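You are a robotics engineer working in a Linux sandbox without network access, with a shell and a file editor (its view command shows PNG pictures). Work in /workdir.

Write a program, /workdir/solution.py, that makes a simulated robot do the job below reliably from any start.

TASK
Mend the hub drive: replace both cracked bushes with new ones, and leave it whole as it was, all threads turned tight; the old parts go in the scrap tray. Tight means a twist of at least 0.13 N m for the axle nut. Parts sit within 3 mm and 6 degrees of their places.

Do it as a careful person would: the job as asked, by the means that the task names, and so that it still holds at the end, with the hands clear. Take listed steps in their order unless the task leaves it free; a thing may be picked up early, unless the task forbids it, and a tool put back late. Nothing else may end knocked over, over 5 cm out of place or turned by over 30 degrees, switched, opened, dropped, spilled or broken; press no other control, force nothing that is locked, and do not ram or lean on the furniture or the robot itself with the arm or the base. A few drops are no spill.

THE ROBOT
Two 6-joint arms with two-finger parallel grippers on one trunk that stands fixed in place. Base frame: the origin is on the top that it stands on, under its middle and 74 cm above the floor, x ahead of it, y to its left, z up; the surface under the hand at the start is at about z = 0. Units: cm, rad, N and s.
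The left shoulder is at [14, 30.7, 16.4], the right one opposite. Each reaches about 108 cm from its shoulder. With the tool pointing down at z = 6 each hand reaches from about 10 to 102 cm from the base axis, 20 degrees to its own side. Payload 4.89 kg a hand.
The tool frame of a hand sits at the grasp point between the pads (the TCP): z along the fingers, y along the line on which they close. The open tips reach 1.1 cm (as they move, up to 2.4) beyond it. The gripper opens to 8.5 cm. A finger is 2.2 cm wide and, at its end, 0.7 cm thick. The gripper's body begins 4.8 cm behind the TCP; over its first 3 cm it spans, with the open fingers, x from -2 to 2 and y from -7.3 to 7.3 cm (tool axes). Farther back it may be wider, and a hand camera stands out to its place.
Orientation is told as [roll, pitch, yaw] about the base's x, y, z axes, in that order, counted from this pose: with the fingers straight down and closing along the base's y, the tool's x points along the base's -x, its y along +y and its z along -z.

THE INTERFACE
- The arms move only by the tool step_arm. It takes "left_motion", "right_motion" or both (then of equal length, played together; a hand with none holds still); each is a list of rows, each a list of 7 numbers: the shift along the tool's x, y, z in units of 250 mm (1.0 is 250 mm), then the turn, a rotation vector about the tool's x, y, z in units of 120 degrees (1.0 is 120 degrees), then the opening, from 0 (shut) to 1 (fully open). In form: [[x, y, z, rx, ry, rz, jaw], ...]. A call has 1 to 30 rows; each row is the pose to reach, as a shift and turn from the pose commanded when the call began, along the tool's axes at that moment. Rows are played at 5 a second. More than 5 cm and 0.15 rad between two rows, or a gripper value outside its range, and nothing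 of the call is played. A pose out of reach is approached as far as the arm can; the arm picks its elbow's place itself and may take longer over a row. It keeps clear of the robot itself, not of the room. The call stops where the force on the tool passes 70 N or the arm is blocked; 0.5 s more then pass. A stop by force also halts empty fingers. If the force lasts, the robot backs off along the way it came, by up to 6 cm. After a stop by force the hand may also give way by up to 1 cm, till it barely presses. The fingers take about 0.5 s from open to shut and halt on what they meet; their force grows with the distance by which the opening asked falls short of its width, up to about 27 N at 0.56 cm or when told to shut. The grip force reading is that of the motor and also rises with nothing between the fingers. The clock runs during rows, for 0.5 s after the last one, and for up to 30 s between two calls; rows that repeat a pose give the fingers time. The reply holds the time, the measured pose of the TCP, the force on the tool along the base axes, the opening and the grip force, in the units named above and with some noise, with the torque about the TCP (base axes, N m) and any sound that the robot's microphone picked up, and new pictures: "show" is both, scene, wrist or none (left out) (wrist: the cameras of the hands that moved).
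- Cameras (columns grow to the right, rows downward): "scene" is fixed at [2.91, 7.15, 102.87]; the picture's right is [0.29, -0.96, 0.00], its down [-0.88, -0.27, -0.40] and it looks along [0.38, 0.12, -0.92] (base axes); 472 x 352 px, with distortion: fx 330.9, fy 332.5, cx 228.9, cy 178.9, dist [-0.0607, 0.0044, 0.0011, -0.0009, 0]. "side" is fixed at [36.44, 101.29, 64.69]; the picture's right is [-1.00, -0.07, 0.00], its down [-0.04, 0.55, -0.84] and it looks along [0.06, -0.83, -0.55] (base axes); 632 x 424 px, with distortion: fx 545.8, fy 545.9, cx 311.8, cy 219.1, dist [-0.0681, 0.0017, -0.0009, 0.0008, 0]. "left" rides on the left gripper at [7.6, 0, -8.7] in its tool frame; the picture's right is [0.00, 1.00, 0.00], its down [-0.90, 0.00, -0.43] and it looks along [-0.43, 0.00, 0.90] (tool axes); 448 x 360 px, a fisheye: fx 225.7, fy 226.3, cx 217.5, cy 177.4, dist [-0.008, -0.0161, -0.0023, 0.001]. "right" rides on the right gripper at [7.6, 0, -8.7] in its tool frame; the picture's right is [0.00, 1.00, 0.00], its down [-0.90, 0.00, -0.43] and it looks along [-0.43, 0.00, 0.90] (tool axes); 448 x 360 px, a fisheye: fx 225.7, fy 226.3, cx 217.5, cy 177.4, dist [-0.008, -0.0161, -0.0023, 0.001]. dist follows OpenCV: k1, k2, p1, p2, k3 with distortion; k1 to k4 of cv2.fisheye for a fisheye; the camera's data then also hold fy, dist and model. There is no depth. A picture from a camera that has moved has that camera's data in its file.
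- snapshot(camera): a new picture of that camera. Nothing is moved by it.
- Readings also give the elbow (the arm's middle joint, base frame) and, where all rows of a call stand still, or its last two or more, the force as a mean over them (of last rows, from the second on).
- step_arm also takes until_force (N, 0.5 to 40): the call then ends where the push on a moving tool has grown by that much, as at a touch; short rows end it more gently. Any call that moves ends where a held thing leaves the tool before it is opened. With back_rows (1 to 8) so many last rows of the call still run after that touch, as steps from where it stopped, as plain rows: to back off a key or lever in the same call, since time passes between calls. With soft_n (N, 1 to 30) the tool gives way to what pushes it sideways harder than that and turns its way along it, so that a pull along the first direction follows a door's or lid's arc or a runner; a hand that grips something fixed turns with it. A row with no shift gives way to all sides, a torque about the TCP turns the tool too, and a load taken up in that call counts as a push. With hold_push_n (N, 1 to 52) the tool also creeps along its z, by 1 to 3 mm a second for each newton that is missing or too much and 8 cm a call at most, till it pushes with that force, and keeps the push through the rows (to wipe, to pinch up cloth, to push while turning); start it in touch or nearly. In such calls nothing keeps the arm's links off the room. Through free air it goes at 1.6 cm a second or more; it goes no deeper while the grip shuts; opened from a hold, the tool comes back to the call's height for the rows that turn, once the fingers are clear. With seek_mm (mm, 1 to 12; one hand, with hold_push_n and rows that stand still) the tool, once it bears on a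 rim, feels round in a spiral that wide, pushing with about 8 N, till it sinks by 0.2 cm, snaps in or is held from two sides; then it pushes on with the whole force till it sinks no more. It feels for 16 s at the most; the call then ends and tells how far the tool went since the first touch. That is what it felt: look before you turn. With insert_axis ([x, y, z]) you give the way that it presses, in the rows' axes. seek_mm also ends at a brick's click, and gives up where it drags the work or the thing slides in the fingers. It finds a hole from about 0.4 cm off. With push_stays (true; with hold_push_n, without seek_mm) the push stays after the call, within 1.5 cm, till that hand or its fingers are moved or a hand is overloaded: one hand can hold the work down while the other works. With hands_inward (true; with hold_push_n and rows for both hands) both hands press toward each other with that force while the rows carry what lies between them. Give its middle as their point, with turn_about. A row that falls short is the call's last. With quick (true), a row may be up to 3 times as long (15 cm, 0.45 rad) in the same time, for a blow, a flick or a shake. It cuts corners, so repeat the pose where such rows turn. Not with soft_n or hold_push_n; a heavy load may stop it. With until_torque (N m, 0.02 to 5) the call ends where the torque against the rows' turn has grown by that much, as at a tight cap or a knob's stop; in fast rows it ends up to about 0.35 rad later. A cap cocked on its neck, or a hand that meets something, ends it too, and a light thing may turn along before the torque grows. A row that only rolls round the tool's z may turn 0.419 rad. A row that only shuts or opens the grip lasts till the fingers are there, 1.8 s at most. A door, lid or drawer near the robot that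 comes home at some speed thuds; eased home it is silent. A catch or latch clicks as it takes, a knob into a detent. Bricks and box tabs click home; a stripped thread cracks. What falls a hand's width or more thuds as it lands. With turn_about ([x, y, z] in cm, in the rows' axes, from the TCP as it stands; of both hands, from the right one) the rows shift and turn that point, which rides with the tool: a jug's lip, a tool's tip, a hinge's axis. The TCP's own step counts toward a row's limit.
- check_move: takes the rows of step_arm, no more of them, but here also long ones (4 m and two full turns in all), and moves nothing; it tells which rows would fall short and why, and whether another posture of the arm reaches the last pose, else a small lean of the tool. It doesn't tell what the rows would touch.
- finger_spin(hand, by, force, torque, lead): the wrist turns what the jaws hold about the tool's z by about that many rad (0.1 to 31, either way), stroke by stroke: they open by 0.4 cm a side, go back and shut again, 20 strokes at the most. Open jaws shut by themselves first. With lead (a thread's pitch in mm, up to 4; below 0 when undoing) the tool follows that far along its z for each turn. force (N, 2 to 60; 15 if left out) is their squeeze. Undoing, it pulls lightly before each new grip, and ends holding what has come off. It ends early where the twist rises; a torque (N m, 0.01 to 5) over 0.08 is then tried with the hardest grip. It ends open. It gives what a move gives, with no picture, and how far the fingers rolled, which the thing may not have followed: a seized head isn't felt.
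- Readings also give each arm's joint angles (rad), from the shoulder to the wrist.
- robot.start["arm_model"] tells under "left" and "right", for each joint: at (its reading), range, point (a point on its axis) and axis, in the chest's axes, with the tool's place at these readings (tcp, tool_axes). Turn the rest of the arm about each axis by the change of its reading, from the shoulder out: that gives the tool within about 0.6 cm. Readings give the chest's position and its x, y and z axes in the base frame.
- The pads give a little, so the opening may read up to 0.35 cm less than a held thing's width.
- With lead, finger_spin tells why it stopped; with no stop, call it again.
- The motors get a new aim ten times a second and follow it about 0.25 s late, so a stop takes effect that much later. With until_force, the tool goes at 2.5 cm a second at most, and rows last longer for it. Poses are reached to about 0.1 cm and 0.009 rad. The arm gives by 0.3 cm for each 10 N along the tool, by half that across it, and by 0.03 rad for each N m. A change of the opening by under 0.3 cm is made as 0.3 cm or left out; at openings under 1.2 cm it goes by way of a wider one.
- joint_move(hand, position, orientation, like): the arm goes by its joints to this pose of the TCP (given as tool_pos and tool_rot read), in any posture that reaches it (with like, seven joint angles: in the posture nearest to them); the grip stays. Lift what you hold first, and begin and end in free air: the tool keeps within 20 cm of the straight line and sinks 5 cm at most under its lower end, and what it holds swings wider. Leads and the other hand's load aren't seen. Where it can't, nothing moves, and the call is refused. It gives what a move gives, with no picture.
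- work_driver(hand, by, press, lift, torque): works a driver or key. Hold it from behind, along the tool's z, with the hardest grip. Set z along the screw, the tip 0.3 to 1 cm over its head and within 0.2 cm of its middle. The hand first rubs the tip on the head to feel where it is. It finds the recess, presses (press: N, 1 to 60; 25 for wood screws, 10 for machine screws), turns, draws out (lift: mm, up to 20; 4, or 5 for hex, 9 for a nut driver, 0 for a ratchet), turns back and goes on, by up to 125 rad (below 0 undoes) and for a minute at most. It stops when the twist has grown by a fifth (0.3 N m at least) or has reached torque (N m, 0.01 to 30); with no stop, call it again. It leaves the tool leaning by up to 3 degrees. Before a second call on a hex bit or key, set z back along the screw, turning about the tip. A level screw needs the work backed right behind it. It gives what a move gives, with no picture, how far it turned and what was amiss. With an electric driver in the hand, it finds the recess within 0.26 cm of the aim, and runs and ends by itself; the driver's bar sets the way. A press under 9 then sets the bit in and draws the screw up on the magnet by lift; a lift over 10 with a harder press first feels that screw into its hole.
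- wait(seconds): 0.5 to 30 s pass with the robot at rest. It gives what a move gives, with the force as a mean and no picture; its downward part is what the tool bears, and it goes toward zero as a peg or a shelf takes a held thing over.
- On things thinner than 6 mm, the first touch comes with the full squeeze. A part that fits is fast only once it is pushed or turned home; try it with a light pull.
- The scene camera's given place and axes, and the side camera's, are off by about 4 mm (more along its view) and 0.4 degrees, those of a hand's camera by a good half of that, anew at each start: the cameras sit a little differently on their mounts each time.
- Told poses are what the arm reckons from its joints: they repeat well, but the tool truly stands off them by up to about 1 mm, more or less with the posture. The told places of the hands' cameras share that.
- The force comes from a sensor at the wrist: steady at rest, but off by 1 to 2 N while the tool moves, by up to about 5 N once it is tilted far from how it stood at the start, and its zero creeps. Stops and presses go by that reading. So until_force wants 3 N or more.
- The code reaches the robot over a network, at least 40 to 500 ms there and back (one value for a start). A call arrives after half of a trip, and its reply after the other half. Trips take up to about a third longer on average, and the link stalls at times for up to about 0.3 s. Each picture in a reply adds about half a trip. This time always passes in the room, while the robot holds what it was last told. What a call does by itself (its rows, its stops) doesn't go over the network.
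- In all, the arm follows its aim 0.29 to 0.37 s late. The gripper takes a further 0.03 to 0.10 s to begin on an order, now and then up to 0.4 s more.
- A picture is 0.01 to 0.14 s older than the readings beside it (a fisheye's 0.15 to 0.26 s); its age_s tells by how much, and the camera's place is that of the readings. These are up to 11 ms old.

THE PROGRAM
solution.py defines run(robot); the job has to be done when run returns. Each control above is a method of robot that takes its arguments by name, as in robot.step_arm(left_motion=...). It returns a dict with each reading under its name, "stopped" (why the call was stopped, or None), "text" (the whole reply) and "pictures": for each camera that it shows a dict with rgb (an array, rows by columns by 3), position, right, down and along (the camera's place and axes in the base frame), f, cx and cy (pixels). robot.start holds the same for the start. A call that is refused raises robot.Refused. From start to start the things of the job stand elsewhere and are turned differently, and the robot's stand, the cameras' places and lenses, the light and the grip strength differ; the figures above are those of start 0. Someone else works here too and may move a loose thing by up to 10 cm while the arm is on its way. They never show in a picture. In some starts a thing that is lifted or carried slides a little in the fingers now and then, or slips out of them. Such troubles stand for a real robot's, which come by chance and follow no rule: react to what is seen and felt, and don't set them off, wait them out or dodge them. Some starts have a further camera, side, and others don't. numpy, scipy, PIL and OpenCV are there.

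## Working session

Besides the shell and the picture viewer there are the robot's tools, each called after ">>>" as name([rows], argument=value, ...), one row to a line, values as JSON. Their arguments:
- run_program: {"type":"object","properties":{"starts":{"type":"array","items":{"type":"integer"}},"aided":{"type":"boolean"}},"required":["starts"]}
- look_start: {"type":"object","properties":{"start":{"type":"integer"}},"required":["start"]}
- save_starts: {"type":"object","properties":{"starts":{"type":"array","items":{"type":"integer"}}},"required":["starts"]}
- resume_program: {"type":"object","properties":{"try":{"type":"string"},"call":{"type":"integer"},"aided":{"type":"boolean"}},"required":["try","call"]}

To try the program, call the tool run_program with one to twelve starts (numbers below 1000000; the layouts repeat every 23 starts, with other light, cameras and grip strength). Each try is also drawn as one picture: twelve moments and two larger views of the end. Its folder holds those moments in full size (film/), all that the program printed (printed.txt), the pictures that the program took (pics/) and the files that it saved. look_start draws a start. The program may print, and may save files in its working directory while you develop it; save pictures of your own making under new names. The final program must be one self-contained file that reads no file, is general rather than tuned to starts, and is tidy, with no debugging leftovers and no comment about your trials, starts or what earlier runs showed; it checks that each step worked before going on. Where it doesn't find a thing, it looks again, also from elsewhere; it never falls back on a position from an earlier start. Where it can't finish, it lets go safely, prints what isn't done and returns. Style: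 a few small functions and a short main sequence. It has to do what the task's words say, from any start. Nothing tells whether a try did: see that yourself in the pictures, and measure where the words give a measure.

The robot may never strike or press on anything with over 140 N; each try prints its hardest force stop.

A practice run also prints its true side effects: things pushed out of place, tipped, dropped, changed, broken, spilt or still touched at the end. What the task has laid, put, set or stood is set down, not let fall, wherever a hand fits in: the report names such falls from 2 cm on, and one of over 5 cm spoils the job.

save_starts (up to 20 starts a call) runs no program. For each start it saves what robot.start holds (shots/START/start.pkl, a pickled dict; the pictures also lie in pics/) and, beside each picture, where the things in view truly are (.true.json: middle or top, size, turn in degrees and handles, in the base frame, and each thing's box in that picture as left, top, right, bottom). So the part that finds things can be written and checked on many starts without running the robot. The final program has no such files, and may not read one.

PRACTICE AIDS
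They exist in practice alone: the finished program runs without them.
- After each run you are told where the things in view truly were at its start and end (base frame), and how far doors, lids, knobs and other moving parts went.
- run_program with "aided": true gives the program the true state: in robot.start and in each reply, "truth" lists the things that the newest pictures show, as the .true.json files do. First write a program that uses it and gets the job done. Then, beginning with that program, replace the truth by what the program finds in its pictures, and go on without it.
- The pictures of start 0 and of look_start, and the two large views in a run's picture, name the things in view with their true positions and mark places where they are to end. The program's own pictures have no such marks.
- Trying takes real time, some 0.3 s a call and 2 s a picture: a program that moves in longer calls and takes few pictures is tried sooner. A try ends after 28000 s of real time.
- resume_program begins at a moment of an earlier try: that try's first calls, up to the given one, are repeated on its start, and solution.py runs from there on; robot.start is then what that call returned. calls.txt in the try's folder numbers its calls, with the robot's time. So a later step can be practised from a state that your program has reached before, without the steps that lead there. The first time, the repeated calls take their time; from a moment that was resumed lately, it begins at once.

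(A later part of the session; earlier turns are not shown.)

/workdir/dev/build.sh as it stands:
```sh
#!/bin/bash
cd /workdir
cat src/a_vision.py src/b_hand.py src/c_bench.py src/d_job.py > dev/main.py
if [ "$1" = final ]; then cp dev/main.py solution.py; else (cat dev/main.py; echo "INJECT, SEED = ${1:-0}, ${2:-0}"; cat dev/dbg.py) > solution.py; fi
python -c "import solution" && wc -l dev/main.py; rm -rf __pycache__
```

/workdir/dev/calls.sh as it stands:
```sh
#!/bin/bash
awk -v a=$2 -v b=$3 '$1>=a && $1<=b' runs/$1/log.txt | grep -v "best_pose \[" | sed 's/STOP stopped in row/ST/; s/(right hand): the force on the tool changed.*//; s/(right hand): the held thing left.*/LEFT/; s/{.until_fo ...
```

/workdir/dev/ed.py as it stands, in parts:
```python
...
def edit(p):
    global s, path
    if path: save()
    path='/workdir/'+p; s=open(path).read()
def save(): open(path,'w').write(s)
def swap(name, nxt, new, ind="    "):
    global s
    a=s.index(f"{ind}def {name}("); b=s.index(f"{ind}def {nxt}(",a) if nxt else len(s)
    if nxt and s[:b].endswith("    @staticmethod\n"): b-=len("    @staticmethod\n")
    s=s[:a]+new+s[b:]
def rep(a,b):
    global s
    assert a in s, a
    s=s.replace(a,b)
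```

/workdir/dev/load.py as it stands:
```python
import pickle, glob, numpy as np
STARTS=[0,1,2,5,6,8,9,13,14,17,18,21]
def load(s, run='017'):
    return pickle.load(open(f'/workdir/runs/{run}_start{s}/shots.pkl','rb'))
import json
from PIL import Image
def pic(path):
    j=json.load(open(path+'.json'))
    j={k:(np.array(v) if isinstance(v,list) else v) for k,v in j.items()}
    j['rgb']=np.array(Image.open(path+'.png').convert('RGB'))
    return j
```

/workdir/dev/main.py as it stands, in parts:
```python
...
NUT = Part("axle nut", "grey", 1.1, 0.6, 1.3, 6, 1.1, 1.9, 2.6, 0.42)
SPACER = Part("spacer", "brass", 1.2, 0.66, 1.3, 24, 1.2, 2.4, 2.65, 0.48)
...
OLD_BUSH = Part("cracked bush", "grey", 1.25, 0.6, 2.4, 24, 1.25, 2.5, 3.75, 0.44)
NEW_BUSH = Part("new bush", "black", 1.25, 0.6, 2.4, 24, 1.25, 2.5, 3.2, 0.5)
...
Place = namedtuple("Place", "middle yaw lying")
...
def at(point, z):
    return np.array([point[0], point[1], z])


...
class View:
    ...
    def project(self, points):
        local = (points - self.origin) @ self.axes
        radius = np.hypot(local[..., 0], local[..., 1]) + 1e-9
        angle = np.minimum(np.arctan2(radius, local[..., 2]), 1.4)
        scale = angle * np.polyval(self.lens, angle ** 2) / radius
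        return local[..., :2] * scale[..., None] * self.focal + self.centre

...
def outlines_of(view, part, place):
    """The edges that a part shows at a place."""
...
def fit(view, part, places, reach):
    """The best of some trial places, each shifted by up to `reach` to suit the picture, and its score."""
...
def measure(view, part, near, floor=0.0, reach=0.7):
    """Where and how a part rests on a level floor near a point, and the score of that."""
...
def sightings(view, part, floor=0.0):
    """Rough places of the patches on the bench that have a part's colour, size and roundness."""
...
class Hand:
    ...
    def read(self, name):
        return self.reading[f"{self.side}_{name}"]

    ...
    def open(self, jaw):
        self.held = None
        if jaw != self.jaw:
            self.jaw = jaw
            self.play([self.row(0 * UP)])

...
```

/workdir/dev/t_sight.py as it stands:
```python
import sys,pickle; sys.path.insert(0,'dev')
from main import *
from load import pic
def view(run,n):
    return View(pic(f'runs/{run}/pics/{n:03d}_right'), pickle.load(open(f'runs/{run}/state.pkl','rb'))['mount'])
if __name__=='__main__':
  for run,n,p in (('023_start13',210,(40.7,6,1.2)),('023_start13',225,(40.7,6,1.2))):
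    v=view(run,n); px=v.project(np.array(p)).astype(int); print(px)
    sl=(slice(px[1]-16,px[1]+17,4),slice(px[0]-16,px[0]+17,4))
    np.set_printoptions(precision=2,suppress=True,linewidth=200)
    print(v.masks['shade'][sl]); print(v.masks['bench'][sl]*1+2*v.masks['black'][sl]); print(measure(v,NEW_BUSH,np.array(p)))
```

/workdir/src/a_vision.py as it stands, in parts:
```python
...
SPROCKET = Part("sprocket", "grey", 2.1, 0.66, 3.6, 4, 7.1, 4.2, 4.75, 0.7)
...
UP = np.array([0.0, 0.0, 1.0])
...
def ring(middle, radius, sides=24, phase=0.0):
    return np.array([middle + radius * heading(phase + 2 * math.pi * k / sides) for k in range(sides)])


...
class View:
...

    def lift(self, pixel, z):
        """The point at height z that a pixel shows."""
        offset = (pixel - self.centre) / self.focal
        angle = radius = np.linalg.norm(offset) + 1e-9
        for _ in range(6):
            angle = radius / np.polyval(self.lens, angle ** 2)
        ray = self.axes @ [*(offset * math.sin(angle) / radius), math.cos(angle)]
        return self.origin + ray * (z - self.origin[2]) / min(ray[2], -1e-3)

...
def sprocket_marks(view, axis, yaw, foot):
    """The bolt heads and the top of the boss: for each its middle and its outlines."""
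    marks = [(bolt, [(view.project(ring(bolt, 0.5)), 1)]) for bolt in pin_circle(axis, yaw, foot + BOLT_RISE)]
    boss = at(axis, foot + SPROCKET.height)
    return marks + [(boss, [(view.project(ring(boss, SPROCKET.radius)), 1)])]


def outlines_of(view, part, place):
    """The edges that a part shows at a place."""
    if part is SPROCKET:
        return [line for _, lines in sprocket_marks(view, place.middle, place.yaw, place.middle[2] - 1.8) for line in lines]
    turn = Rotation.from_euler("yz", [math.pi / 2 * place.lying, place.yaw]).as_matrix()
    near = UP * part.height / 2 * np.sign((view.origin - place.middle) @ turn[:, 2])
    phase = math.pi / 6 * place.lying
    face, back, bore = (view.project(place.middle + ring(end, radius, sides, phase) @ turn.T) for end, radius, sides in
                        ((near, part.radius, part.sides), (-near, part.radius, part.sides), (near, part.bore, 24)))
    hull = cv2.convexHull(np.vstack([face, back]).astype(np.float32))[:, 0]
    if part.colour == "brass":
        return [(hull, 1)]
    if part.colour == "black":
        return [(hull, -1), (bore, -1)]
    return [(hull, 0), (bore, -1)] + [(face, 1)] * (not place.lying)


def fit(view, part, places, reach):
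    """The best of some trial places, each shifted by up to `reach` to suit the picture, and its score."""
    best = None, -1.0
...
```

>>> run_program(starts=[2,5,7,12], aided=true)

```text
start 2: the program ran to its end; ended at 1113 s after 530 calls; force stops 0; side effects: none; picture: runs/027_start2/film.png
truly, at the start (base frame, cm): new bush middle [36.7, -6.8, 1.2], turned -92.0 degrees; new bush middle [18.0, 5.1, 1.2], turned -32.0 degrees; chain sprocket middle [31.5, 8.0, 9.5], turned -90.0 degrees; axle spacer middle [31.5, 8.0, 11.9], turned -90.0 degrees; axle nut middle [31.5, 8.0, 13.2], turned -90.0 degrees; scrap top [25.0, 24.6, 0.4], turned -121.0 degrees; leaflet middle [55.0, 5.8, 13.3], turned -76.0 degrees
truly, at the end (base frame, cm): new bush middle [36.7, -6.8, 1.2], turned -92.0 degrees; new bush middle [35.2, 19.2, 1.2], turned -39.0 degrees; chain sprocket middle [31.5, 8.0, 9.5], turned -90.0 degrees; axle spacer middle [41.3, -1.8, 0.7], turned -53.0 degrees; axle nut middle [27.4, -3.6, 1.0], turned -156.0 degrees; scrap top [25.0, 24.6, 0.4], turned -121.0 degrees; scrap tray middle [25.0, 24.6, 1.8], turned -121.0 degrees; leaflet middle [55.0, 5.8, 13.3], turned -76.0 degrees
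new 1.0 LU 54s; axl FAIL; new 0.3 LU 56s; spa 0.1 LU 74s; new 0.2 LU 57s; axl FAIL
injected 0 slips 0

start 5: the program ran to its end; ended at 1098 s after 513 calls; force stops 0; side effects: none; picture: runs/027_start5/film.png
truly, at the start (base frame, cm): new bush middle [21.1, -4.6, 1.2], turned 109.0 degrees; new bush middle [33.8, -10.0, 1.2], turned 11.0 degrees; chain sprocket middle [31.5, 3.0, 9.5], turned -90.0 degrees; axle spacer middle [31.5, 3.0, 11.9], turned -90.0 degrees; axle nut middle [31.5, 3.0, 13.2], turned -90.0 degrees; scrap top [17.2, 9.6, 0.4], turned -96.0 degrees; leaflet middle [51.8, 15.4, 13.3], turned -89.0 degrees
truly, at the end (base frame, cm): new bush middle [40.8, -9.7, 1.2], turned -53.0 degrees; new bush middle [33.8, -10.0, 1.2], turned 11.0 degrees; chain sprocket middle [31.4, 2.9, 9.5], turned -90.0 degrees; axle spacer middle [31.4, 14.8, 0.7], turned -56.0 degrees; axle nut middle [37.6, 14.7, 1.0], turned 9.0 degrees; scrap top [17.2, 9.6, 0.4], turned -96.0 degrees; scrap tray middle [17.2, 9.6, 1.8], turned -96.0 degrees
new FAIL; axl FAIL; new 0.1 LU 56s; spa 0.2 LU 58s; new 0.9 LU 56s; axl FAIL
injected 0 slips 0

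start 7: the program ran to its end; ended at 1168 s after 548 calls; force stops 0; side effects: none; picture: runs/027_start7/film.png
truly, at the start (base frame, cm): new bush middle [23.2, -17.3, 1.2], turned -16.0 degrees; new bush middle [46.1, 12.4, 1.2], turned 104.0 degrees; chain sprocket middle [31.5, 8.0, 9.5], turned -90.0 degrees; axle spacer middle [31.5, 8.0, 11.9], turned -90.0 degrees; axle nut middle [31.5, 8.0, 13.2], turned -90.0 degrees; scrap top [23.8, 24.8, 0.4], turned -88.0 degrees; leaflet middle [62.2, 15.9, 13.3], turned -89.0 degrees; blue plug middle [39.4, -36.6, 0.7], turned -90.0 degrees
truly, at the end (base frame, cm): new bush middle [43.3, 14.1, 1.2], turned 171.0 degrees; new bush middle [43.2, 6.6, 1.2], turned -20.0 degrees; chain sprocket middle [31.5, 8.0, 9.5], turned -90.0 degrees; axle spacer middle [34.9, 20.0, 0.7], turned 159.0 degrees; axle nut middle [20.6, 1.3, 1.0], turned 10.0 degrees; scrap top [23.8, 24.8, 0.4], turned -88.0 degrees; scrap tray middle [23.8, 24.8, 1.8], turned -88.0 degrees
new 0.5 LU 98s; axl FAIL; new 0.2 LU 60s; spa 0.2 LU 58s; new 1.0 LU 56s; axl FAIL
injected 0 slips 0

start 12: the program ran to its end; ended at 838 s after 424 calls; force stops 0; side effects: none; picture: runs/027_start12/film.png
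truly, at the start (base frame, cm): new bush middle [22.3, -15.4, 1.2], turned -11.0 degrees; new bush middle [23.0, -4.2, 1.2], turned 49.0 degrees; chain sprocket middle [31.5, 8.0, 9.5], turned -90.0 degrees; axle spacer middle [31.5, 8.0, 11.9], turned -90.0 degrees; axle nut middle [31.5, 8.0, 13.2], turned -90.0 degrees; scrap top [14.2, 16.3, 0.4], turned -118.0 degrees; leaflet middle [53.4, 7.0, 13.3], turned -100.0 degrees; blue plug middle [39.4, -36.6, 0.7], turned -90.0 degrees
truly, at the end (base frame, cm): new bush middle [24.0, -6.5, 1.2], turned 69.0 degrees; new bush middle [29.0, -16.4, 1.3], turned 34.0 degrees; chain sprocket middle [31.5, 8.0, 9.5], turned -90.0 degrees; axle spacer middle [17.5, -1.9, 0.7], turned 22.0 degrees; axle nut middle [19.9, 4.2, 1.0], turned 128.0 degrees; scrap top [14.2, 16.3, 0.4], turned -118.0 degrees; scrap tray middle [14.2, 16.3, 1.8], turned -118.0 degrees; leaflet middle [53.4, 7.0, 13.3], turned -100.0 degrees
new FAIL; axl FAIL; new 0.6 LLU 99s; spa 0.2 LU 101s; new 0.2 LU 60s; axl FAIL
injected 0 slips 2
```

```bash
cd /workdir && for s in 2 5 7 12; do echo == $s; grep -n "TEST\|RESULT" runs/027_start$s/log.txt | cut -c1-120; done; a=$(grep "TEST axle" runs/027_start2/log.txt | head -1 | awk '{print $1}'); dev/calls.sh 027_start2 $a $((a+45)) | head -70
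```

```text
== 2
171: 115   246 TEST new bush [41.5  -1.75]
227: 143   300 RESULT new 1.0 LU 54s
293: 185   390 TEST axle nut [27.  -3.5]
371: 234   511 RESULT FAIL no axle nut is to be found within reach
423: 269   585 TEST new bush [21.5  -1.75]
485: 304   641 RESULT new 0.3 LU 56s
543: 341   718 TEST spacer [20.75 -0.25]
624: 388   793 RESULT spa 0.1 LU 74s
684: 426   869 TEST new bush [19.75  2.25]
746: 459   926 RESULT new 0.2 LU 57s
855: 529  1098 RESULT FAIL no axle nut is to be found within reach
== 5
172: 114   249 TEST new bush [31.25 14.75]
281: 169   341 RESULT FAIL the new bush can't be taken up
331: 199   402 TEST axle nut [38.25 14.5 ]
411: 248   525 RESULT FAIL no axle nut is to be found within reach
463: 282   594 TEST new bush [19.25 -7.  ]
518: 312   650 RESULT new 0.1 LU 56s
580: 352   728 TEST spacer [31.75 18.5 ]
635: 381   786 RESULT spa 0.2 LU 58s
700: 423   868 TEST new bush [27.25 -8.75]
756: 451   924 RESULT new 0.9 LU 56s
854: 512  1084 RESULT FAIL no axle nut is to be found within reach
== 7
180: 123   261 TEST new bush [19.5 10.5]
289: 180   359 RESULT new 0.5 LU 98s
348: 217   440 TEST axle nut [20.   1.5]
435: 272   576 RESULT FAIL no axle nut is to be found within reach
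481: 302   644 TEST new bush [31.5  -3.75]
547: 342   704 RESULT new 0.2 LU 60s
606: 380   789 TEST spacer [31.5  -3.75]
666: 414   847 RESULT spa 0.2 LU 58s
725: 452   929 TEST new bush [20. 12.]
781: 480   984 RESULT new 1.0 LU 56s
884: 547  1158 RESULT FAIL no axle nut is to be found within reach
== 12
168: 111   234 RESULT FAIL 
207: 134   272 RESULT FAIL 
260: 168   334 TEST new bush [37.25 20.5 ]
350: 215   433 RESULT new 0.6 LLU 99s
408: 252   509 TEST spacer [29. 20.]
511: 310   610 RESULT spa 0.2 LU 101s
569: 347   689 TEST new bush [36. -4.]
627: 375   750 RESULT new 0.2 LU 60s
697: 422   835 RESULT FAIL the hand can't get to where it has to go
 185 390 . r [31.56, 8.08, 17.28] [-0.002, -0.004, 0.003] F [0.3, 0.8, 0.2] Tz 0.0 gap 3.52 
 185 390 TEST axle nut [27. -3.5]
 185 390 > fetch axle nut
 185 390 > pick axle nut
 185 390 > find axle nut
 186 390 < best_pose Po([27. -3.5 2.6],1.05,0)
 187 393 . r [26.98, -3.52, 17.22] [0.002, 0.0, 1.047] F [0.2, 0.8, 0.3] Tz 0.0 gap 3.52 
 188 393 . PIC 188
 188 393 . TRUE axle nut (27.4, -3.6, 1.0) -156.0 90
 188 393 > seen [view] [27. -3.5 0.65]
 188 393 < seen []
 188 393 > survey 0.00
 189 396 . r [26.99, -3.56, 28.95] [0.002, 0.0, 1.047] F [0.5, 0.6, 0.5] Tz -0.01 gap 3.52 
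 190 397 . r [26.99, -3.56, 28.94] [0.003, 0.0, 1.047] F [0.5, 0.6, 0.7] Tz -0.01 gap 8.52 
 191 400 . r [38.06, -17.98, 28.99] [0.0, 0.1, 0.0] F [0.9, 0.7, 0.1] Tz -0.01 gap 8.52 
 192 400 . PIC 192
 193 403 . r [37.96, 10.01, 29.0] [0.0, 0.101, 0.002] F [1.1, 0.8, 0.8] Tz 0.01 gap 8.52 
 194 403 . PIC 194
 195 405 . r [26.03, 13.99, 29.06] [-0.001, 0.349, 0.002] F [2.1, 1.4, 0.4] Tz 0.05 gap 8.52 
 196 405 . PIC 196
 197 408 . r [25.82, -10.03, 28.92] [0.004, 0.351, -0.002] F [1.3, 1.0, 1.0] Tz 0.04 gap 8.52 
 198 408 . PIC 198
 198 408 < tray_in [[25.13 24.69 0. ],[0.51 0.86 0. ]]
 198 408 < tray_in [[24.99 24.62 0. ],[0.51 0.86 0. ]]
 198 408 > seen [view,view,view,view] [27. -3.5 0.65]
 198 408 < seen []
 198 408 > rummage axle nut [31.55 8.02 0. ] 9.85
 199 412 . r [32.87, 4.28, 20.79] [0.004, -0.004, -1.241] F [0.4, 0.4, 0.6] Tz 0.0 gap 8.52 
 200 412 . PIC 200
 201 416 . r [34.2, 10.98, 20.91] [0.001, 0.002, 0.853] F [0.4, 0.3, 0.3] Tz -0.01 gap 8.52 
 202 416 . PIC 202
 203 421 . r [27.64, 8.77, 20.85] [0.001, -0.002, 2.962] F [0.1, 0.7, 0.4] Tz 0.01 gap 8.52 
 204 421 . PIC 204
 204 421 < rummage []
 204 421 > rummage axle nut [24.99 24.62 0. ] 0.40
 205 435 . r [27.3, 17.66, 18.34] [0.003, -0.002, 0.149] F [0.4, 0.5, 0.4] Tz 0.0 gap 8.52 
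 206 438 . r [27.15, 21.24, 17.24] [-0.007, 0.0, -1.007] F [0.3, 0.7, 1.2] Tz 0.01 gap 8.52 
 207 438 . PIC 207
 208 443 . r [26.8, 28.2, 17.25] [-0.003, -0.004, 1.103] F [0.4, 0.3, 0.4] Tz 0.01 gap 8.52 
 209 443 . PIC 209
 210 448 . r [21.02, 24.42, 17.2] [0.003, -0.002, -3.086] F [0.6, 0.5, 0.4] Tz 0.0 gap 8.52 
 211 448 . PIC 211
 211 448 < rummage []
 211 448 > survey 5.00
 212 456 . r [21.0, 24.38, 29.06] [0.0, 0.0, -3.088] F [0.3, 0.5, 0.6] Tz -0.02 gap 8.52 
 213 461 . r [31.61, -17.35, 28.91] [0.004, 0.087, 0.384] F [0.2, 0.9, 0.3] Tz 0.0 gap 8.52 
 214 463 . r [33.01, -22.96, 29.06] [0.0, 0.098, 0.004] F [0.7, 0.8, 0.4] Tz 0.01 gap 8.52 
 215 463 . PIC 215
 216 466 . r [33.04, 5.04, 28.87] [-0.002, 0.107, -0.003] F [0.6, 1.2, 0.7] Tz 0.02 gap 8.52 
 217 466 . PIC 217
 218 468 . r [20.98, 8.97, 28.95] [-0.002, 0.344, -0.002] F [1.9, 0.8, 0.5] Tz 0.04 gap 8.52 
 219 468 . PIC 219
 220 471 . r [21.07, -15.05, 28.98] [0.0, 0.354, 0.005] F [1.5, 1.4, 0.2] Tz 0.05 gap 8.52 
 221 471 . PIC 221
 221 471 < tray_in [[25.03 24.56 0. ],[0.51 0.86 0. ]]
 221 471 < tray_in [[24.94 24.46 0. ],[0.5 0.86 0. ]]
 221 471 > seen [view,view,view,view] [27. -3.5 0.65]
 221 471 < seen []
 221 471 > rummage axle nut [31.55 8.02 0. ] 9.85
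 222 474 . r [32.97, 4.22, 20.92] [0.003, 0.004, -1.246] F [-0.2, 0.9, 0.5] Tz 0.0 gap 8.52 
 223 474 . PIC 223
 224 479 . r [34.12, 11.06, 20.86] [-0.003, 0.003, 0.862] F [0.2, 0.7, 0.6] Tz -0.01 gap 8.52 
 225 479 . PIC 225
 226 484 . r [27.65, 8.74, 20.77] [-0.003, 0.005, 2.954] F [0.1, 1.1, 0.4] Tz 0.0 gap 8.52 
 227 484 . PIC 227
 227 484 < rummage []
 227 484 > rummage axle nut [24.94 24.46 0. ] 0.40
 228 498 . r [27.21, 17.53, 18.3] [-0.003, 0.007, 0.145] F [-0.1, 0.9, 1.0] Tz 0.0 gap 8.52 
 229 501 . r [27.11, 21.1, 17.28] [0.0, 0.0, -0.997] F [0.4, 0.7, 0.4] Tz 0.0 gap 8.52 
 230 501 . PIC 230
```

```bash
cd /workdir && cat > dev/crop.py <<'EOF'
import sys,glob,re; sys.path.insert(0,'dev')
from t_sight import *
def picno(run, call):
    """file number of the picture taken at a logged call"""
    calls=[int(l.split()[0]) for l in open(f'runs/{run}/log.txt') if '. PIC' in l]
    files=sorted(int(f.split('/')[-1].split('_')[0]) for f in glob.glob(f'runs/{run}/pics/*_right.png'))[1:]
    return files[calls.index(call)]
def V(run, call): return view(run, picno(run, call))
def crop(v, p, lines=(), r=30, s=5):
    c=v.project(np.array(p,float)); 
    M=np.array([[s,0,s*(r-c[0])],[0,s,s*(r-c[1])]],float)
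    im=cv2.warpAffine(v.picture['rgb'],M,(2*r*s,2*r*s),flags=cv2.INTER_CUBIC)
    im=np.clip((im/255.)**0.7*255,0,255).astype(np.uint8)
    for l in lines: cv2.polylines(im,[np.rint((l-c+r)*s).astype(np.int32)],True,(255,0,255),1)
    return im
def sheet(ims, cols, out='m1.png'):
    while len(ims)%cols: ims.append(np.zeros_like(ims[0]))
    cv2.imwrite(out,np.vstack([np.hstack(ims[i:i+cols]) for i in range(0,len(ims),cols)])[:,:,::-1])
np.set_printoptions(precision=2,suppress=True,linewidth=200)
EOF
grep -h "TRUE axle nut.* 90$" runs/027_start*/log.txt; cat > dev/t1.py <<'EOF'
import sys; sys.path.insert(0,'dev')
from crop import *
ims=[]
for run,p,calls in (('027_start2',(27.4,-3.6,.95),(188,192,194,198)),('027_start5',(37.6,14.7,.95),None),('027_start7',(20.6,1.3,.95),None)):
    if calls is None:
        L=open(f'runs/{run}/log.txt').read().split('TEST axle nut')[1]
        calls=[int(l.split()[0]) for l in L.split('\n') if '. PIC' in l][:5]; del calls[3]
    for c in calls:
        v=V(run,c); pl,sc=measure(v,NUT,np.array(p),0,0.44)
        print(run,c,pl,round(sc,2),sightings(v,NUT))
        ims.append(crop(v,p,[l for l,_ in outlines_of(v,NUT,pl)]))
sheet(ims,4)
EOF
python dev/t1.py
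```

```text
 188   393    . TRUE axle nut (27.4, -3.6, 1.0) -156.0 90
 202   406    . TRUE axle nut (37.6, 14.7, 1.0) 9.0 90
 220   442    . TRUE axle nut (20.6, 1.3, 1.0) 10.0 90
027_start2 188 Place(middle=array([27.43, -3.52,  0.95]), yaw=np.float64(2.04), lying=True) 0.47 [array([27.73, -3.29,  0.65])]
027_start2 192 Place(middle=array([27.19, -3.79,  0.95]), yaw=np.float64(1.8), lying=True) 0.69 [array([27.48, -3.25,  0.65])]
027_start2 194 Place(middle=array([26.91, -3.53,  0.95]), yaw=np.float64(2.12), lying=True) 0.56 [array([27.33, -3.82,  0.65])]
027_start2 198 Place(middle=array([27.64, -3.41,  0.95]), yaw=np.float64(0.28), lying=True) 0.44 [array([27.65, -3.38,  0.65])]
027_start5 202 Place(middle=array([37.27, 14.51,  0.95]), yaw=np.float64(1.4600000000000002), lying=True) 0.6 [array([37.65, 14.35,  0.65])]
027_start5 206 Place(middle=array([38.05, 14.79,  0.95]), yaw=np.float64(2.14), lying=True) 0.4 []
027_start5 208 Place(middle=array([37.37, 14.92,  0.95]), yaw=np.float64(0.5800000000000001), lying=True) 0.42 [array([37.65, 14.72,  0.65])]
027_start5 212 Place(middle=array([37.63, 14.95,  0.95]), yaw=np.float64(1.4000000000000001), lying=True) 0.49 []
027_start7 220 Place(middle=array([20.54,  1.22,  0.95]), yaw=np.float64(1.74), lying=True) 0.42 [array([20.92,  1.21,  0.65])]
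027_start7 224 Place(middle=array([20.36,  1.21,  0.95]), yaw=np.float64(1.4200000000000002), lying=True) 0.72 [array([20.45,  1.69,  0.65]), array([ 39.9 , -41.58,   0.65])]
027_start7 226 Place(middle=array([20.42,  1.11,  0.95]), yaw=np.float64(0.16), lying=True) 0.51 [array([20.37,  1.13,  0.65])]
027_start7 230 Place(middle=array([20.62,  1.46,  0.95]), yaw=np.float64(0.22), lying=True) 0.52 [array([20.59,  1.46,  0.65])]
```

View /workdir/m1.png

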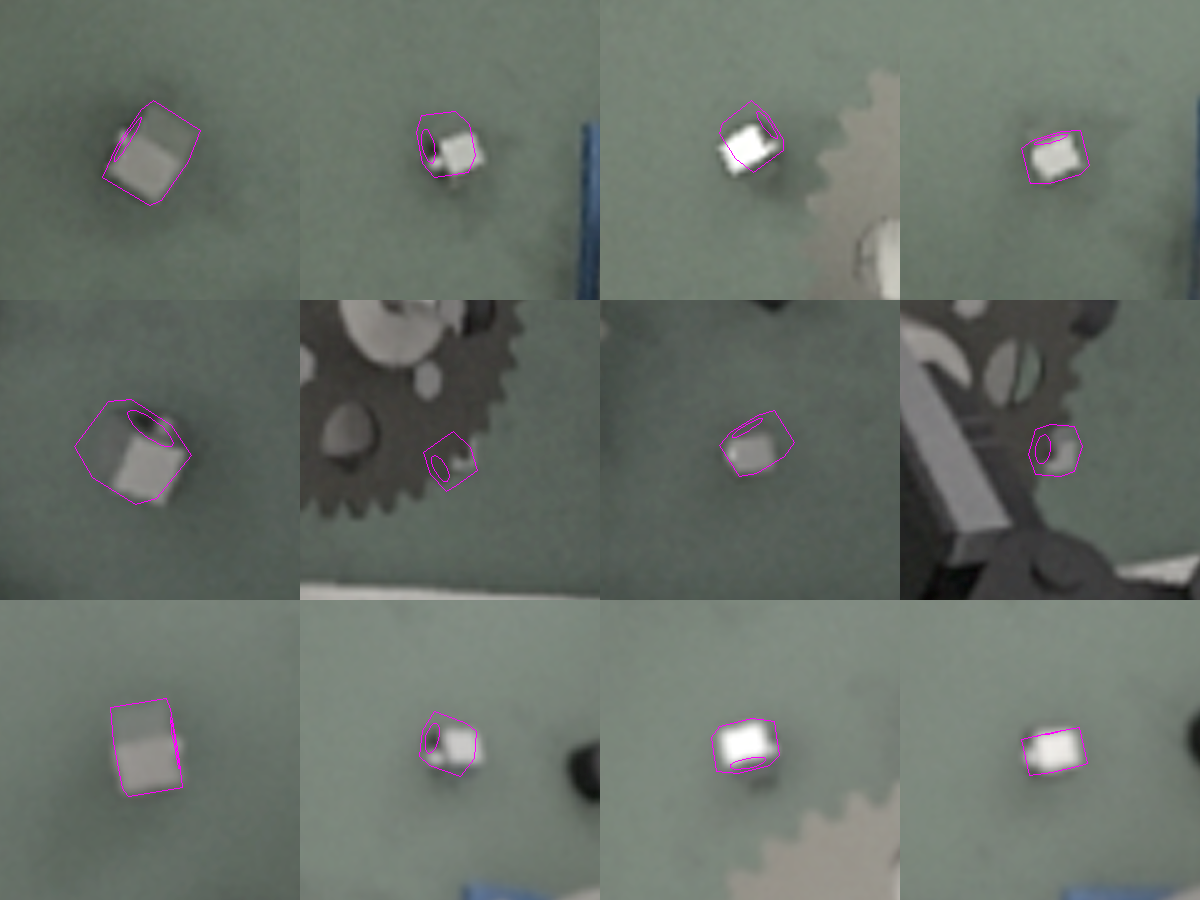

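```bash
cd /workdir && PYTHONPATH=dev python - <<'EOF'
from ed import *
edit('src/a_vision.py')
swap('outlines_of','fit','''def outlines_of(view, part, place):
    """The edges that a part shows at a place. Of a nut on its side only the top flat stands out."""
    if part is SPROCKET:
        return [line for _, lines in sprocket_marks(view, place.middle, place.yaw, place.middle[2] - 1.8) for line in lines]
    turn = Rotation.from_euler("yz", [math.pi / 2 * place.lying, place.yaw]).as_matrix()
    near = UP * part.height / 2 * np.sign((view.origin - place.middle) @ turn[:, 2])
    face, back, bore = (place.middle + ring(end, radius, sides, math.pi / 6 * place.lying) @ turn.T for end, radius, sides in
                        ((near, part.radius, part.sides), (-near, part.radius, part.sides), (near, part.bore, 24)))
    body = np.vstack([face, back])
    if part is NUT and place.lying:
        return [(view.hull(body[body[:, 2] > place.middle[2] + 0.5]), 1)]
    if part.colour == "brass":
        return [(view.hull(body), 1)]
    if part.colour == "black":
        return [(view.hull(body), -1), (view.project(bore), -1)]
    return [(view.hull(body), 0), (view.project(bore), -1)] + [(view.project(face), 1)] * (not place.lying)


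''')
rep('''    def lift(self, pixel, z):''','''    def hull(self, points):
        return cv2.convexHull(self.project(points).astype(np.float32))[:, 0]

    def lift(self, pixel, z):''')
save()
EOF
cat dev/ed.py; sed -n '/^def outlines_of/,/^def measure/p' src/a_vision.py | tail -22; dev/build.sh; python dev/t1.py
```

```text
s=path=None
def edit(p):
    global s, path
    if path: save()
    path='/workdir/'+p; s=open(path).read()
def save(): open(path,'w').write(s)
def swap(name, nxt, new, ind="    "):
    global s
    a=s.index(f"{ind}def {name}("); b=s.index(f"{ind}def {nxt}(",a) if nxt else len(s)
    if nxt and s[:b].endswith("    @staticmethod\n"): b-=len("    @staticmethod\n")
    s=s[:a]+new+s[b:]
def rep(a,b):
    global s
    assert a in s, a
    s=s.replace(a,b)
    face, back, bore = (view.project(place.middle + ring(end, radius, sides, phase) @ turn.T) for end, radius, sides in
                        ((near, part.radius, part.sides), (-near, part.radius, part.sides), (near, part.bore, 24)))
    hull = cv2.convexHull(np.vstack([face, back]).astype(np.float32))[:, 0]
    if part.colour == "brass":
        return [(hull, 1)]
    if part.colour == "black":
        return [(hull, -1), (bore, -1)]
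    return [(hull, 0), (bore, -1)] + [(face, 1)] * (not place.lying)


def fit(view, part, places, reach):
    """The best of some trial places, each shifted by up to `reach` to suit the picture, and its score."""
    best = None, -1.0
    for place in places:
        pixels = reach * view.focal[0] / np.linalg.norm(place.middle - view.origin)
        shift, score = match(view, outlines_of(view, part, place), pixels, int(part.colour == "brass"))
        if score > best[1]:
            best = place._replace(middle=view.lift(view.project(place.middle) + shift, place.middle[2])), score
    return best


def measure(view, part, near, floor=0.0, reach=0.7):
985 dev/main.py
027_start2 188 Place(middle=array([27.43, -3.52,  0.95]), yaw=np.float64(2.04), lying=True) 0.47 [array([27.73, -3.29,  0.65])]
027_start2 192 Place(middle=array([27.19, -3.79,  0.95]), yaw=np.float64(1.8), lying=True) 0.69 [array([27.48, -3.25,  0.65])]
027_start2 194 Place(middle=array([26.91, -3.53,  0.95]), yaw=np.float64(2.12), lying=True) 0.56 [array([27.33, -3.82,  0.65])]
027_start2 198 Place(middle=array([27.64, -3.41,  0.95]), yaw=np.float64(0.28), lying=True) 0.44 [array([27.65, -3.38,  0.65])]
027_start5 202 Place(middle=array([37.27, 14.51,  0.95]), yaw=np.float64(1.4600000000000002), lying=True) 0.6 [array([37.65, 14.35,  0.65])]
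027_start5 206 Place(middle=array([38.05, 14.79,  0.95]), yaw=np.float64(2.14), lying=True) 0.4 []
027_start5 208 Place(middle=array([37.37, 14.92,  0.95]), yaw=np.float64(0.5800000000000001), lying=True) 0.42 [array([37.65, 14.72,  0.65])]
027_start5 212 Place(middle=array([37.63, 14.95,  0.95]), yaw=np.float64(1.4000000000000001), lying=True) 0.49 []
027_start7 220 Place(middle=array([20.54,  1.22,  0.95]), yaw=np.float64(1.74), lying=True) 0.42 [array([20.92,  1.21,  0.65])]
027_start7 224 Place(middle=array([20.36,  1.21,  0.95]), yaw=np.float64(1.4200000000000002), lying=True) 0.72 [array([20.45,  1.69,  0.65]), array([ 39.9 , -41.58,   0.65])]
027_start7 226 Place(middle=array([20.42,  1.11,  0.95]), yaw=np.float64(0.16), lying=True) 0.51 [array([20.37,  1.13,  0.65])]
027_start7 230 Place(middle=array([20.62,  1.46,  0.95]), yaw=np.float64(0.22), lying=True) 0.52 [array([20.59,  1.46,  0.65])]Traceback (most recent call last):
  File "<stdin>", line 3, in <module>
  File "/workdir/dev/ed.py", line 9, in swap
    a=s.index(f"{ind}def {name}("); b=s.index(f"{ind}def {nxt}(",a) if nxt else len(s)
ValueError: substring not found
```

View /workdir/m1.png

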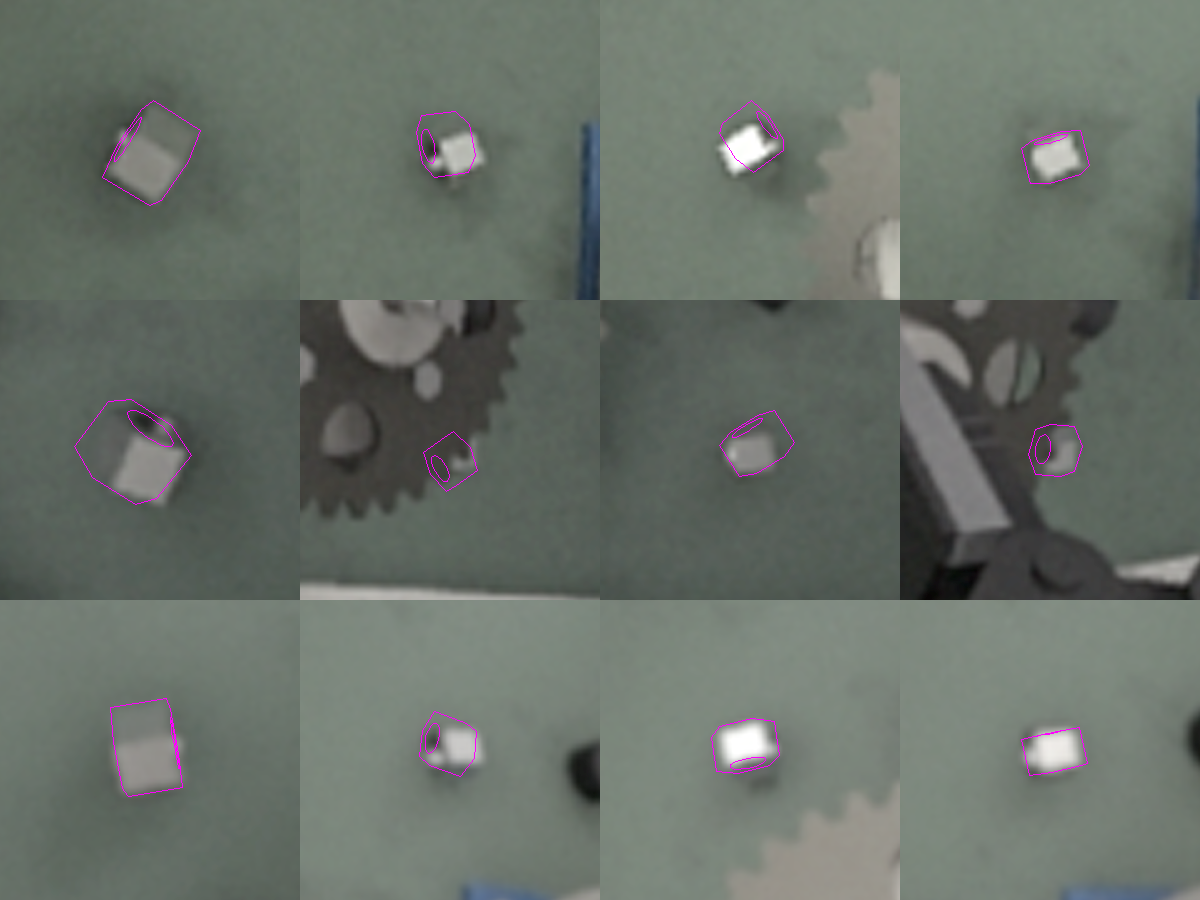

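```bash
cd /workdir && PYTHONPATH=dev python - <<'EOF'
from ed import *
edit('src/a_vision.py')
swap('outlines_of','fit','''def outlines_of(view, part, place):
    """The edges that a part shows at a place. Of a nut on its side only the top flat stands out."""
    if part is SPROCKET:
        return [line for _, lines in sprocket_marks(view, place.middle, place.yaw, place.middle[2] - 1.8) for line in lines]
    turn = Rotation.from_euler("yz", [math.pi / 2 * place.lying, place.yaw]).as_matrix()
    near = UP * part.height / 2 * np.sign((view.origin - place.middle) @ turn[:, 2])
    face, back, bore = (place.middle + ring(end, radius, sides, math.pi / 6 * place.lying) @ turn.T for end, radius, sides in
                        ((near, part.radius, part.sides), (-near, part.radius, part.sides), (near, part.bore, 24)))
    body = np.vstack([face, back])
    if part is NUT and place.lying:
        return [(view.hull(body[body[:, 2] > place.middle[2] + 0.5]), 1)]
    if part.colour == "brass":
        return [(view.hull(body), 1)]
    if part.colour == "black":
        return [(view.hull(body), -1), (view.project(bore), -1)]
    return [(view.hull(body), 0), (view.project(bore), -1)] + [(view.project(face), 1)] * (not place.lying)


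''', '')
rep('''    def lift(self, pixel, z):''','''    def hull(self, points):
        return cv2.convexHull(self.project(points).astype(np.float32))[:, 0]

    def lift(self, pixel, z):''')
save()
EOF
dev/build.sh; python dev/t1.py
```

```text
989 dev/main.py
027_start2 188 Place(middle=array([27.56, -3.6 ,  0.95]), yaw=np.float64(2.1), lying=True) 0.89 [array([27.73, -3.29,  0.65])]
027_start2 192 Place(middle=array([27.52, -3.57,  0.95]), yaw=np.float64(1.8800000000000001), lying=True) 0.98 [array([27.48, -3.25,  0.65])]
027_start2 194 Place(middle=array([27.41, -3.47,  0.95]), yaw=np.float64(2.1), lying=True) 0.99 [array([27.33, -3.82,  0.65])]
027_start2 198 Place(middle=array([27.48, -3.56,  0.95]), yaw=np.float64(1.98), lying=True) 0.98 [array([27.65, -3.38,  0.65])]
027_start5 202 Place(middle=array([37.58, 14.64,  0.95]), yaw=np.float64(1.72), lying=True) 0.96 [array([37.65, 14.35,  0.65])]
027_start5 206 Place(middle=array([37.5 , 15.19,  0.95]), yaw=np.float64(3.04), lying=True) 0.6 []
027_start5 208 Place(middle=array([37.57, 14.58,  0.95]), yaw=np.float64(1.8), lying=True) 0.93 [array([37.65, 14.72,  0.65])]
027_start5 212 Place(middle=array([37.58, 14.85,  0.95]), yaw=np.float64(2.92), lying=True) 0.85 []
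027_start7 220 Place(middle=array([20.62,  1.28,  0.95]), yaw=np.float64(1.72), lying=True) 0.79 [array([20.92,  1.21,  0.65])]
027_start7 224 Place(middle=array([20.6 ,  1.34,  0.95]), yaw=np.float64(1.5000000000000002), lying=True) 0.93 [array([20.45,  1.69,  0.65]), array([ 39.9 , -41.58,   0.65])]
027_start7 226 Place(middle=array([20.57,  1.29,  0.95]), yaw=np.float64(1.76), lying=True) 0.98 [array([20.37,  1.13,  0.65])]
027_start7 230 Place(middle=array([20.57,  1.21,  0.95]), yaw=np.float64(1.74), lying=True) 0.96 [array([20.59,  1.46,  0.65])]
```

```bash
cd /workdir && dev/calls.sh 027_start5 114 140 | cut -c1-150; echo ......; dev/calls.sh 027_start12 412 422 | cut -c1-150
```

```text
 114 249 . r [31.49, 3.01, 17.32] [-0.002, 0.007, 0.003] F [0.6, -0.3, -0.5] Tz -0.01 gap 4.33 
 114 249 TEST new bush [31.25 14.75]
 114 249 > fetch new bush
 114 249 > pick new bush
 114 249 > find new bush
 115 249 < best_pose Po([31.25 14.75 3.2 ],-1.57,0)
 116 253 . r [31.29, 14.74, 17.19] [0.006, -0.002, -1.572] F [0.9, -0.2, -0.8] Tz 0.0 gap 4.33 
 117 253 . PIC 117
 117 253 . TRUE new bush (31.3, 15.1, 1.2) 144.0 90
 117 253 < find Pl([31.25 15.09 1.25],0.98,True)
 118 253 < best_pose Po([30.7 14.27 2.78],0.98,-0.35)
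 119 259 . r [30.71, 14.23, 17.19] [0.005, -0.35, 0.979] F [0.4, -0.1, -0.3] Tz 0.01 gap 4.33 
 120 264 . r [30.69, 14.38, 7.22] [0.002, -0.347, 0.983] F [1.7, 2.1, -0.1] Tz 0.2 gap 4.29 uf6 ST 6 
 120 264 < pick False
 120 264 > pick new bush
 120 264 > find new bush
 121 264 < best_pose Po([30.7 14.27 2.78],0.98,-0.35)
 122 267 . r [30.69, 14.24, 17.21] [0.005, -0.351, 0.977] F [0.8, -1.4, -0.5] Tz 0.05 gap 4.33 
 123 268 . r [30.66, 14.23, 17.31] [0.005, -0.351, 0.977] F [0.8, -1.3, -0.1] Tz 0.06 gap 4.33 
 124 268 . PIC 124
 124 268 . TRUE chain sprocket (31.5, 2.9, 9.5) -90.0 0
 124 268 < find Pl([31.25 15.06 1.25],0.84,True)
 125 268 < best_pose Po([30.6 14.33 2.78],0.84,-0.35)
 126 270 . r [30.68, 14.39, 17.21] [-0.005, -0.354, 0.843] F [0.3, -1.4, -0.5] Tz 0.05 gap 4.33 
 127 276 . r [30.67, 14.4, 7.53] [-0.01, -0.351, 0.845] F [0.4, -0.5, 1.2] Tz 0.01 gap 4.33 uf6 ST 6 
 127 276 < pick False
 127 276 > pick new bush
 127 276 > find new bush
 128 276 < best_pose Po([30.6 14.33 2.78],0.84,-0.35)
 129 278 . r [30.62, 14.34, 17.27] [-0.005, -0.353, 0.843] F [0.7, -0.6, -0.1] Tz 0.03 gap 4.33 
 130 279 . r [30.61, 14.33, 17.23] [-0.002, -0.346, 0.841] F [1.0, -0.7, -0.9] Tz 0.04 gap 4.33 
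 131 279 . PIC 131
 131 279 < find Pl([31.33 15.08 1.25],0.98,True)
 132 279 < best_pose Po([30.78 14.26 2.78],0.98,-0.35)
 133 281 . r [30.79, 14.27, 17.27] [0.007, -0.351, 0.976] F [0.3, -1.0, -0.7] Tz 0.03 gap 4.33 
 134 287 . r [30.9, 14.4, 6.99] [0.0, -0.347, 0.983] F [1.5, 1.5, 0.2] Tz 0.11 gap 4.33 uf6 ST 7 
 134 287 < pick False
 134 287 > pick new bush
 134 287 > find new bush
 135 287 < best_pose Po([30.78 14.26 2.78],0.98,-0.35)
 136 289 . r [30.89, 14.31, 17.25] [0.003, -0.351, 0.979] F [1.0, -1.5, -0.3] Tz 0.06 gap 4.33 
 137 290 . r [30.81, 14.27, 17.24] [0.003, -0.351, 0.979] F [0.8, -0.9, -0.2] Tz 0.04 gap 4.33 
 138 290 . PIC 138
 138 290 < find Pl([31.3 15.08 1.25],0.84,True)
 139 290 < best_pose Po([30.64 14.35 2.78],0.84,-0.35)
 140 293 . r [30.6, 14.33, 17.23] [-0.003, -0.345, 0.841] F [0.7, -0.3, -0.8] Tz 0.02 gap 4.33 
......
 412 822 . r [18.22, 3.55, 2.52] [-0.007, 0.949, -2.487] F [2.4, -0.3, 0.3] Tz 0.26 gap 3.61 
 413 823 . r [18.23, 3.56, 4.8] [-0.005, 0.949, -2.487] F [3.1, -0.3, -1.1] Tz 0.28 gap 3.63 
 413 823 < set_down True
 414 826 . r [18.28, 3.61, 17.27] [-0.007, 0.949, -2.487] F [2.8, -0.4, -1.0] Tz 0.28 gap 3.63 
 415 827 . r [19.53, 4.08, 17.23] [0.009, 0.857, -2.84] F [3.4, -1.5, -1.5] Tz 0.32 gap 3.61 
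 416 828 . r [19.53, 4.08, 17.23] [0.007, 0.857, -2.84] F [3.2, -1.5, -1.3] Tz 0.3 gap 3.61 
 417 830 . r [19.53, 4.08, 17.23] [0.007, 0.857, -2.84] F [3.4, -1.8, -1.3] Tz 0.35 gap 3.61 
 418 830 . r [19.53, 4.08, 17.23] [0.007, 0.857, -2.84] F [3.2, -1.5, -1.3] Tz 0.3 gap 3.61 
 419 832 . r [19.53, 4.08, 17.23] [0.007, 0.857, -2.84] F [3.2, -1.8, -1.5] Tz 0.35 gap 3.61 
 420 833 . r [19.53, 4.08, 17.23] [0.007, 0.857, -2.84] F [3.5, -1.5, -1.3] Tz 0.32 gap 3.61 
 421 834 . r [19.53, 4.08, 17.23] [0.007, 0.857, -2.84] F [3.4, -1.6, -1.6] Tz 0.33 gap 3.61 
 422 835 . r [19.53, 4.08, 17.23] [0.007, 0.857, -2.84] F [3.6, -1.7, -1.3] Tz 0.34 gap 3.61 
 422 835 RESULT FAIL the hand can't get to where it has to go
 422 835 > withdraw
```

```bash
cd /workdir && cat > dev/t2.py <<'EOF'
import sys; sys.path.insert(0,'dev')
from crop import *
import os
for d in sorted(glob.glob('runs/02[03]_start*')):
    run=d[5:]; L=open(d+'/log.txt').read().split('\n'); out=[]
    for i,l in enumerate(L):
        if '< find Pl' in l:
            name=[x for x in L[:i] if '> find ' in x][-1].split('> find ')[1].strip()
            part={p.name:p for p in (NUT,SPACER,NEW_BUSH,OLD_BUSH,SPROCKET)}[name]
            if part is SPROCKET: continue
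            p=np.array(re.search(r'\[(.*?)\]',l)[1].split(),float); v=V(run,int(l.split()[0]))
            turns=np.arange(0,1.05,0.1) if part is NUT else [0.]
            a=fit(v,part,[Place(at(p,part.height/2),y,False) for y in turns],0.45)[1]
            b=fit(v,part,[Place(at(p,part.width/2),y,True) for y in np.arange(0,3.14,0.2)],0.45)[1]
            out.append(f'{name[:3]} {a:.2f}/{b:.2f}')
    print(run,'  '.join(out))
EOF
python dev/t2.py
```

```text
020_start1 
020_start14 new 0.97/0.79  new 0.91/0.76
020_start2 new 0.95/0.81  new 0.95/0.78  spa 0.91/0.78  axl 0.97/0.44
020_start3 new 0.95/0.77  new 0.96/0.80  spa 0.90/0.75  axl 0.92/0.41
020_start4 new 0.94/0.80  new 0.95/0.77  spa 0.89/0.76  axl 0.96/0.45
020_start5 new 0.96/0.80  new 0.93/0.80  spa 0.90/0.76  spa 0.91/0.82  axl 0.88/0.39
020_start7 new 0.91/0.75  new 0.90/0.72  new 0.92/0.75  spa 0.88/0.77  axl 0.90/0.39
020_start8 new 0.90/0.74  new 0.93/0.80  new 0.93/0.76  spa 0.87/0.78  axl 0.86/0.40
023_start1 new 0.97/0.81  new 0.95/0.78  spa 0.89/0.75  axl 0.91/0.38  axl 0.98/0.38
023_start10 new 0.96/0.80  new 0.97/0.81  spa 0.90/0.74  axl 0.97/0.38  axl 1.00/0.70  axl 1.00/0.68
023_start11 new 0.94/0.77  new 0.95/0.81  spa 0.88/0.78  axl 0.99/0.63  axl 1.00/0.62
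023_start12 new 0.94/0.78  new 0.92/0.74  spa 0.88/0.76  axl 0.92/0.44  axl 0.94/0.58
023_start13 new 0.98/0.87
023_start14 new 0.97/0.82  new 0.90/0.76  spa 0.90/0.77  axl 0.99/0.67
023_start15 new 0.94/0.80  new 0.96/0.79  spa 0.88/0.77  axl 0.97/0.45
023_start16 new 0.98/0.82  new 0.96/0.77  spa 0.92/0.79  axl 1.00/0.52
023_start17 new 0.97/0.82  new 0.97/0.82  new 0.92/0.65  new 0.97/0.80  spa 0.89/0.76  axl 0.97/0.48
023_start18 new 0.97/0.80  new 0.96/0.80  spa 0.91/0.78  axl 1.00/0.55
023_start19 new 0.95/0.76  new 0.94/0.80  spa 0.87/0.77  axl 0.99/0.67
023_start9 new 0.96/0.80  new 0.95/0.79  new 0.96/0.82  spa 0.90/0.78  axl 0.91/0.41  axl 0.93/0.39
```

```bash
cd /workdir && dev/calls.sh 027_start12 400 412 | cut -c1-150; grep -c . runs/027_start12/calls.txt; tail -16 runs/027_start12/calls.txt | cut -c1-260; python - <<'EOF'
import pickle,glob
f=glob.glob('/workdir/shots/*/start.pkl')[0]
s=pickle.load(open(f,'rb'))
import pprint; pprint.pprint(s['arm_model']['right'],width=200)
EOF
```

```text
 400 797 . PIC 400
 400 797 fit axle nut [Pl([30.08 -4.76 0.65],2.08,False),0.87] from Pl([30.09 -4.8 0.65],2.11,False)
 401 798 . r [30.53, -5.53, 5.94] [0.0, -0.403, 2.082] F [-1.5, 1.5, 1.5] Tz -0.02 gap 3.56 
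 402 801 . r [30.49, -5.61, 2.77] [0.0, -0.403, 2.084] F [-1.7, 1.4, 1.0] Tz -0.01 gap 3.56 uf6 
 402 801 > take_hold axle nut Pl([30.08 -4.76 0.65],2.08,False)
 403 802 . r [30.49, -5.61, 2.78] [-0.002, -0.403, 2.084] F [-1.8, 1.8, 1.5] Tz -0.02 gap 1.91 
 403 802 < take_hold True
 403 802 < pick True
 404 802 . check right hand would fall short: row 4 (row 4: the arm would meet the other arm; short by 10.0 cm and 0.0 rad; no 
 405 802 . check right hand would fall short: row 3, 4 (row 3: joint 6 at its end (1 is at the shoulder); short by 0.7 cm and 0
 406 802 . check right hand would fall short: row 4 (row 4: the arm would meet the other arm; short by 6.6 cm and 0.0 rad; no c
 407 802 < best_pose Po([18.27 3.6 2.63],3.80,0.95)
 408 806 . r [30.56, -5.6, 17.48] [0.0, -0.403, 2.084] F [-1.6, 1.6, 0.5] Tz -0.03 gap 1.91 
 409 811 . r [18.27, 3.61, 17.45] [-0.005, 0.949, -2.487] F [2.6, -0.8, -0.7] Tz 0.3 gap 1.91 
 409 811 > set_down 2.63
 410 817 . r [18.24, 3.55, 3.89] [-0.005, 0.949, -2.487] F [2.7, -0.4, -0.1] Tz 0.29 gap 1.91 uf6 
 411 820 . r [18.22, 3.56, 2.52] [-0.007, 0.949, -2.487] F [2.4, 0.3, 0.5] Tz 0.23 gap 1.91 uf4 ST 13 
 412 822 . r [18.22, 3.55, 2.52] [-0.007, 0.949, -2.487] F [2.4, -0.3, 0.3] Tz 0.26 gap 3.61 
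424
409 810.7 s step_arm
410 817.1 s step_arm
411 820.5 s step_arm
412 821.7 s step_arm
413 823.2 s step_arm
414 825.6 s step_arm
415 827.3 s step_arm
416 828.4 s step_arm
417 829.5 s step_arm
418 830.5 s step_arm
419 831.6 s step_arm
420 832.7 s step_arm
421 833.7 s step_arm
422 834.8 s step_arm
423 835.9 s step_arm
424 838.3 s step_arm
{'at': [0.23475, 0.07138, 0.0, 1.40656, 1.47777, 1.57062, 0.2351],
 'axis': [[0.0, 0.0, 1.0], [-0.2327, 0.9726, 0.0], [0.0, 0.0, 0.0], [-0.2327, 0.9726, 0.0], [0.2327, -0.9726, 0.0], [-0.9726, -0.2327, 0.0], [-0.0001, 0.0002, -1.0]],
 'point': [[6.0, -42.0, 0.0], [2.79, -28.58, 0.0], [2.79, -28.58, 0.0], [8.78, -40.61, 42.4], [46.74, -31.53, 46.03], [43.79, -19.18, 46.03], [53.51, -16.85, 36.03]],
 'range': [[-2.96706, 2.96706], [-1.65806, 1.95477], [0.0, 0.0], [0.03491, 2.86234], [-1.15192, 4.76475], [-2.96706, 2.96706], [-3.05433, 3.05433]],
 'slides': [False, False, False, False, False, False, False],
 'tcp': [53.51, -16.85, 21.83],
 'tool_axes': [[-1.0, 0.0003, 0.0001], [0.0003, 1.0, 0.0002], [-0.0001, 0.0002, -1.0]]}
```

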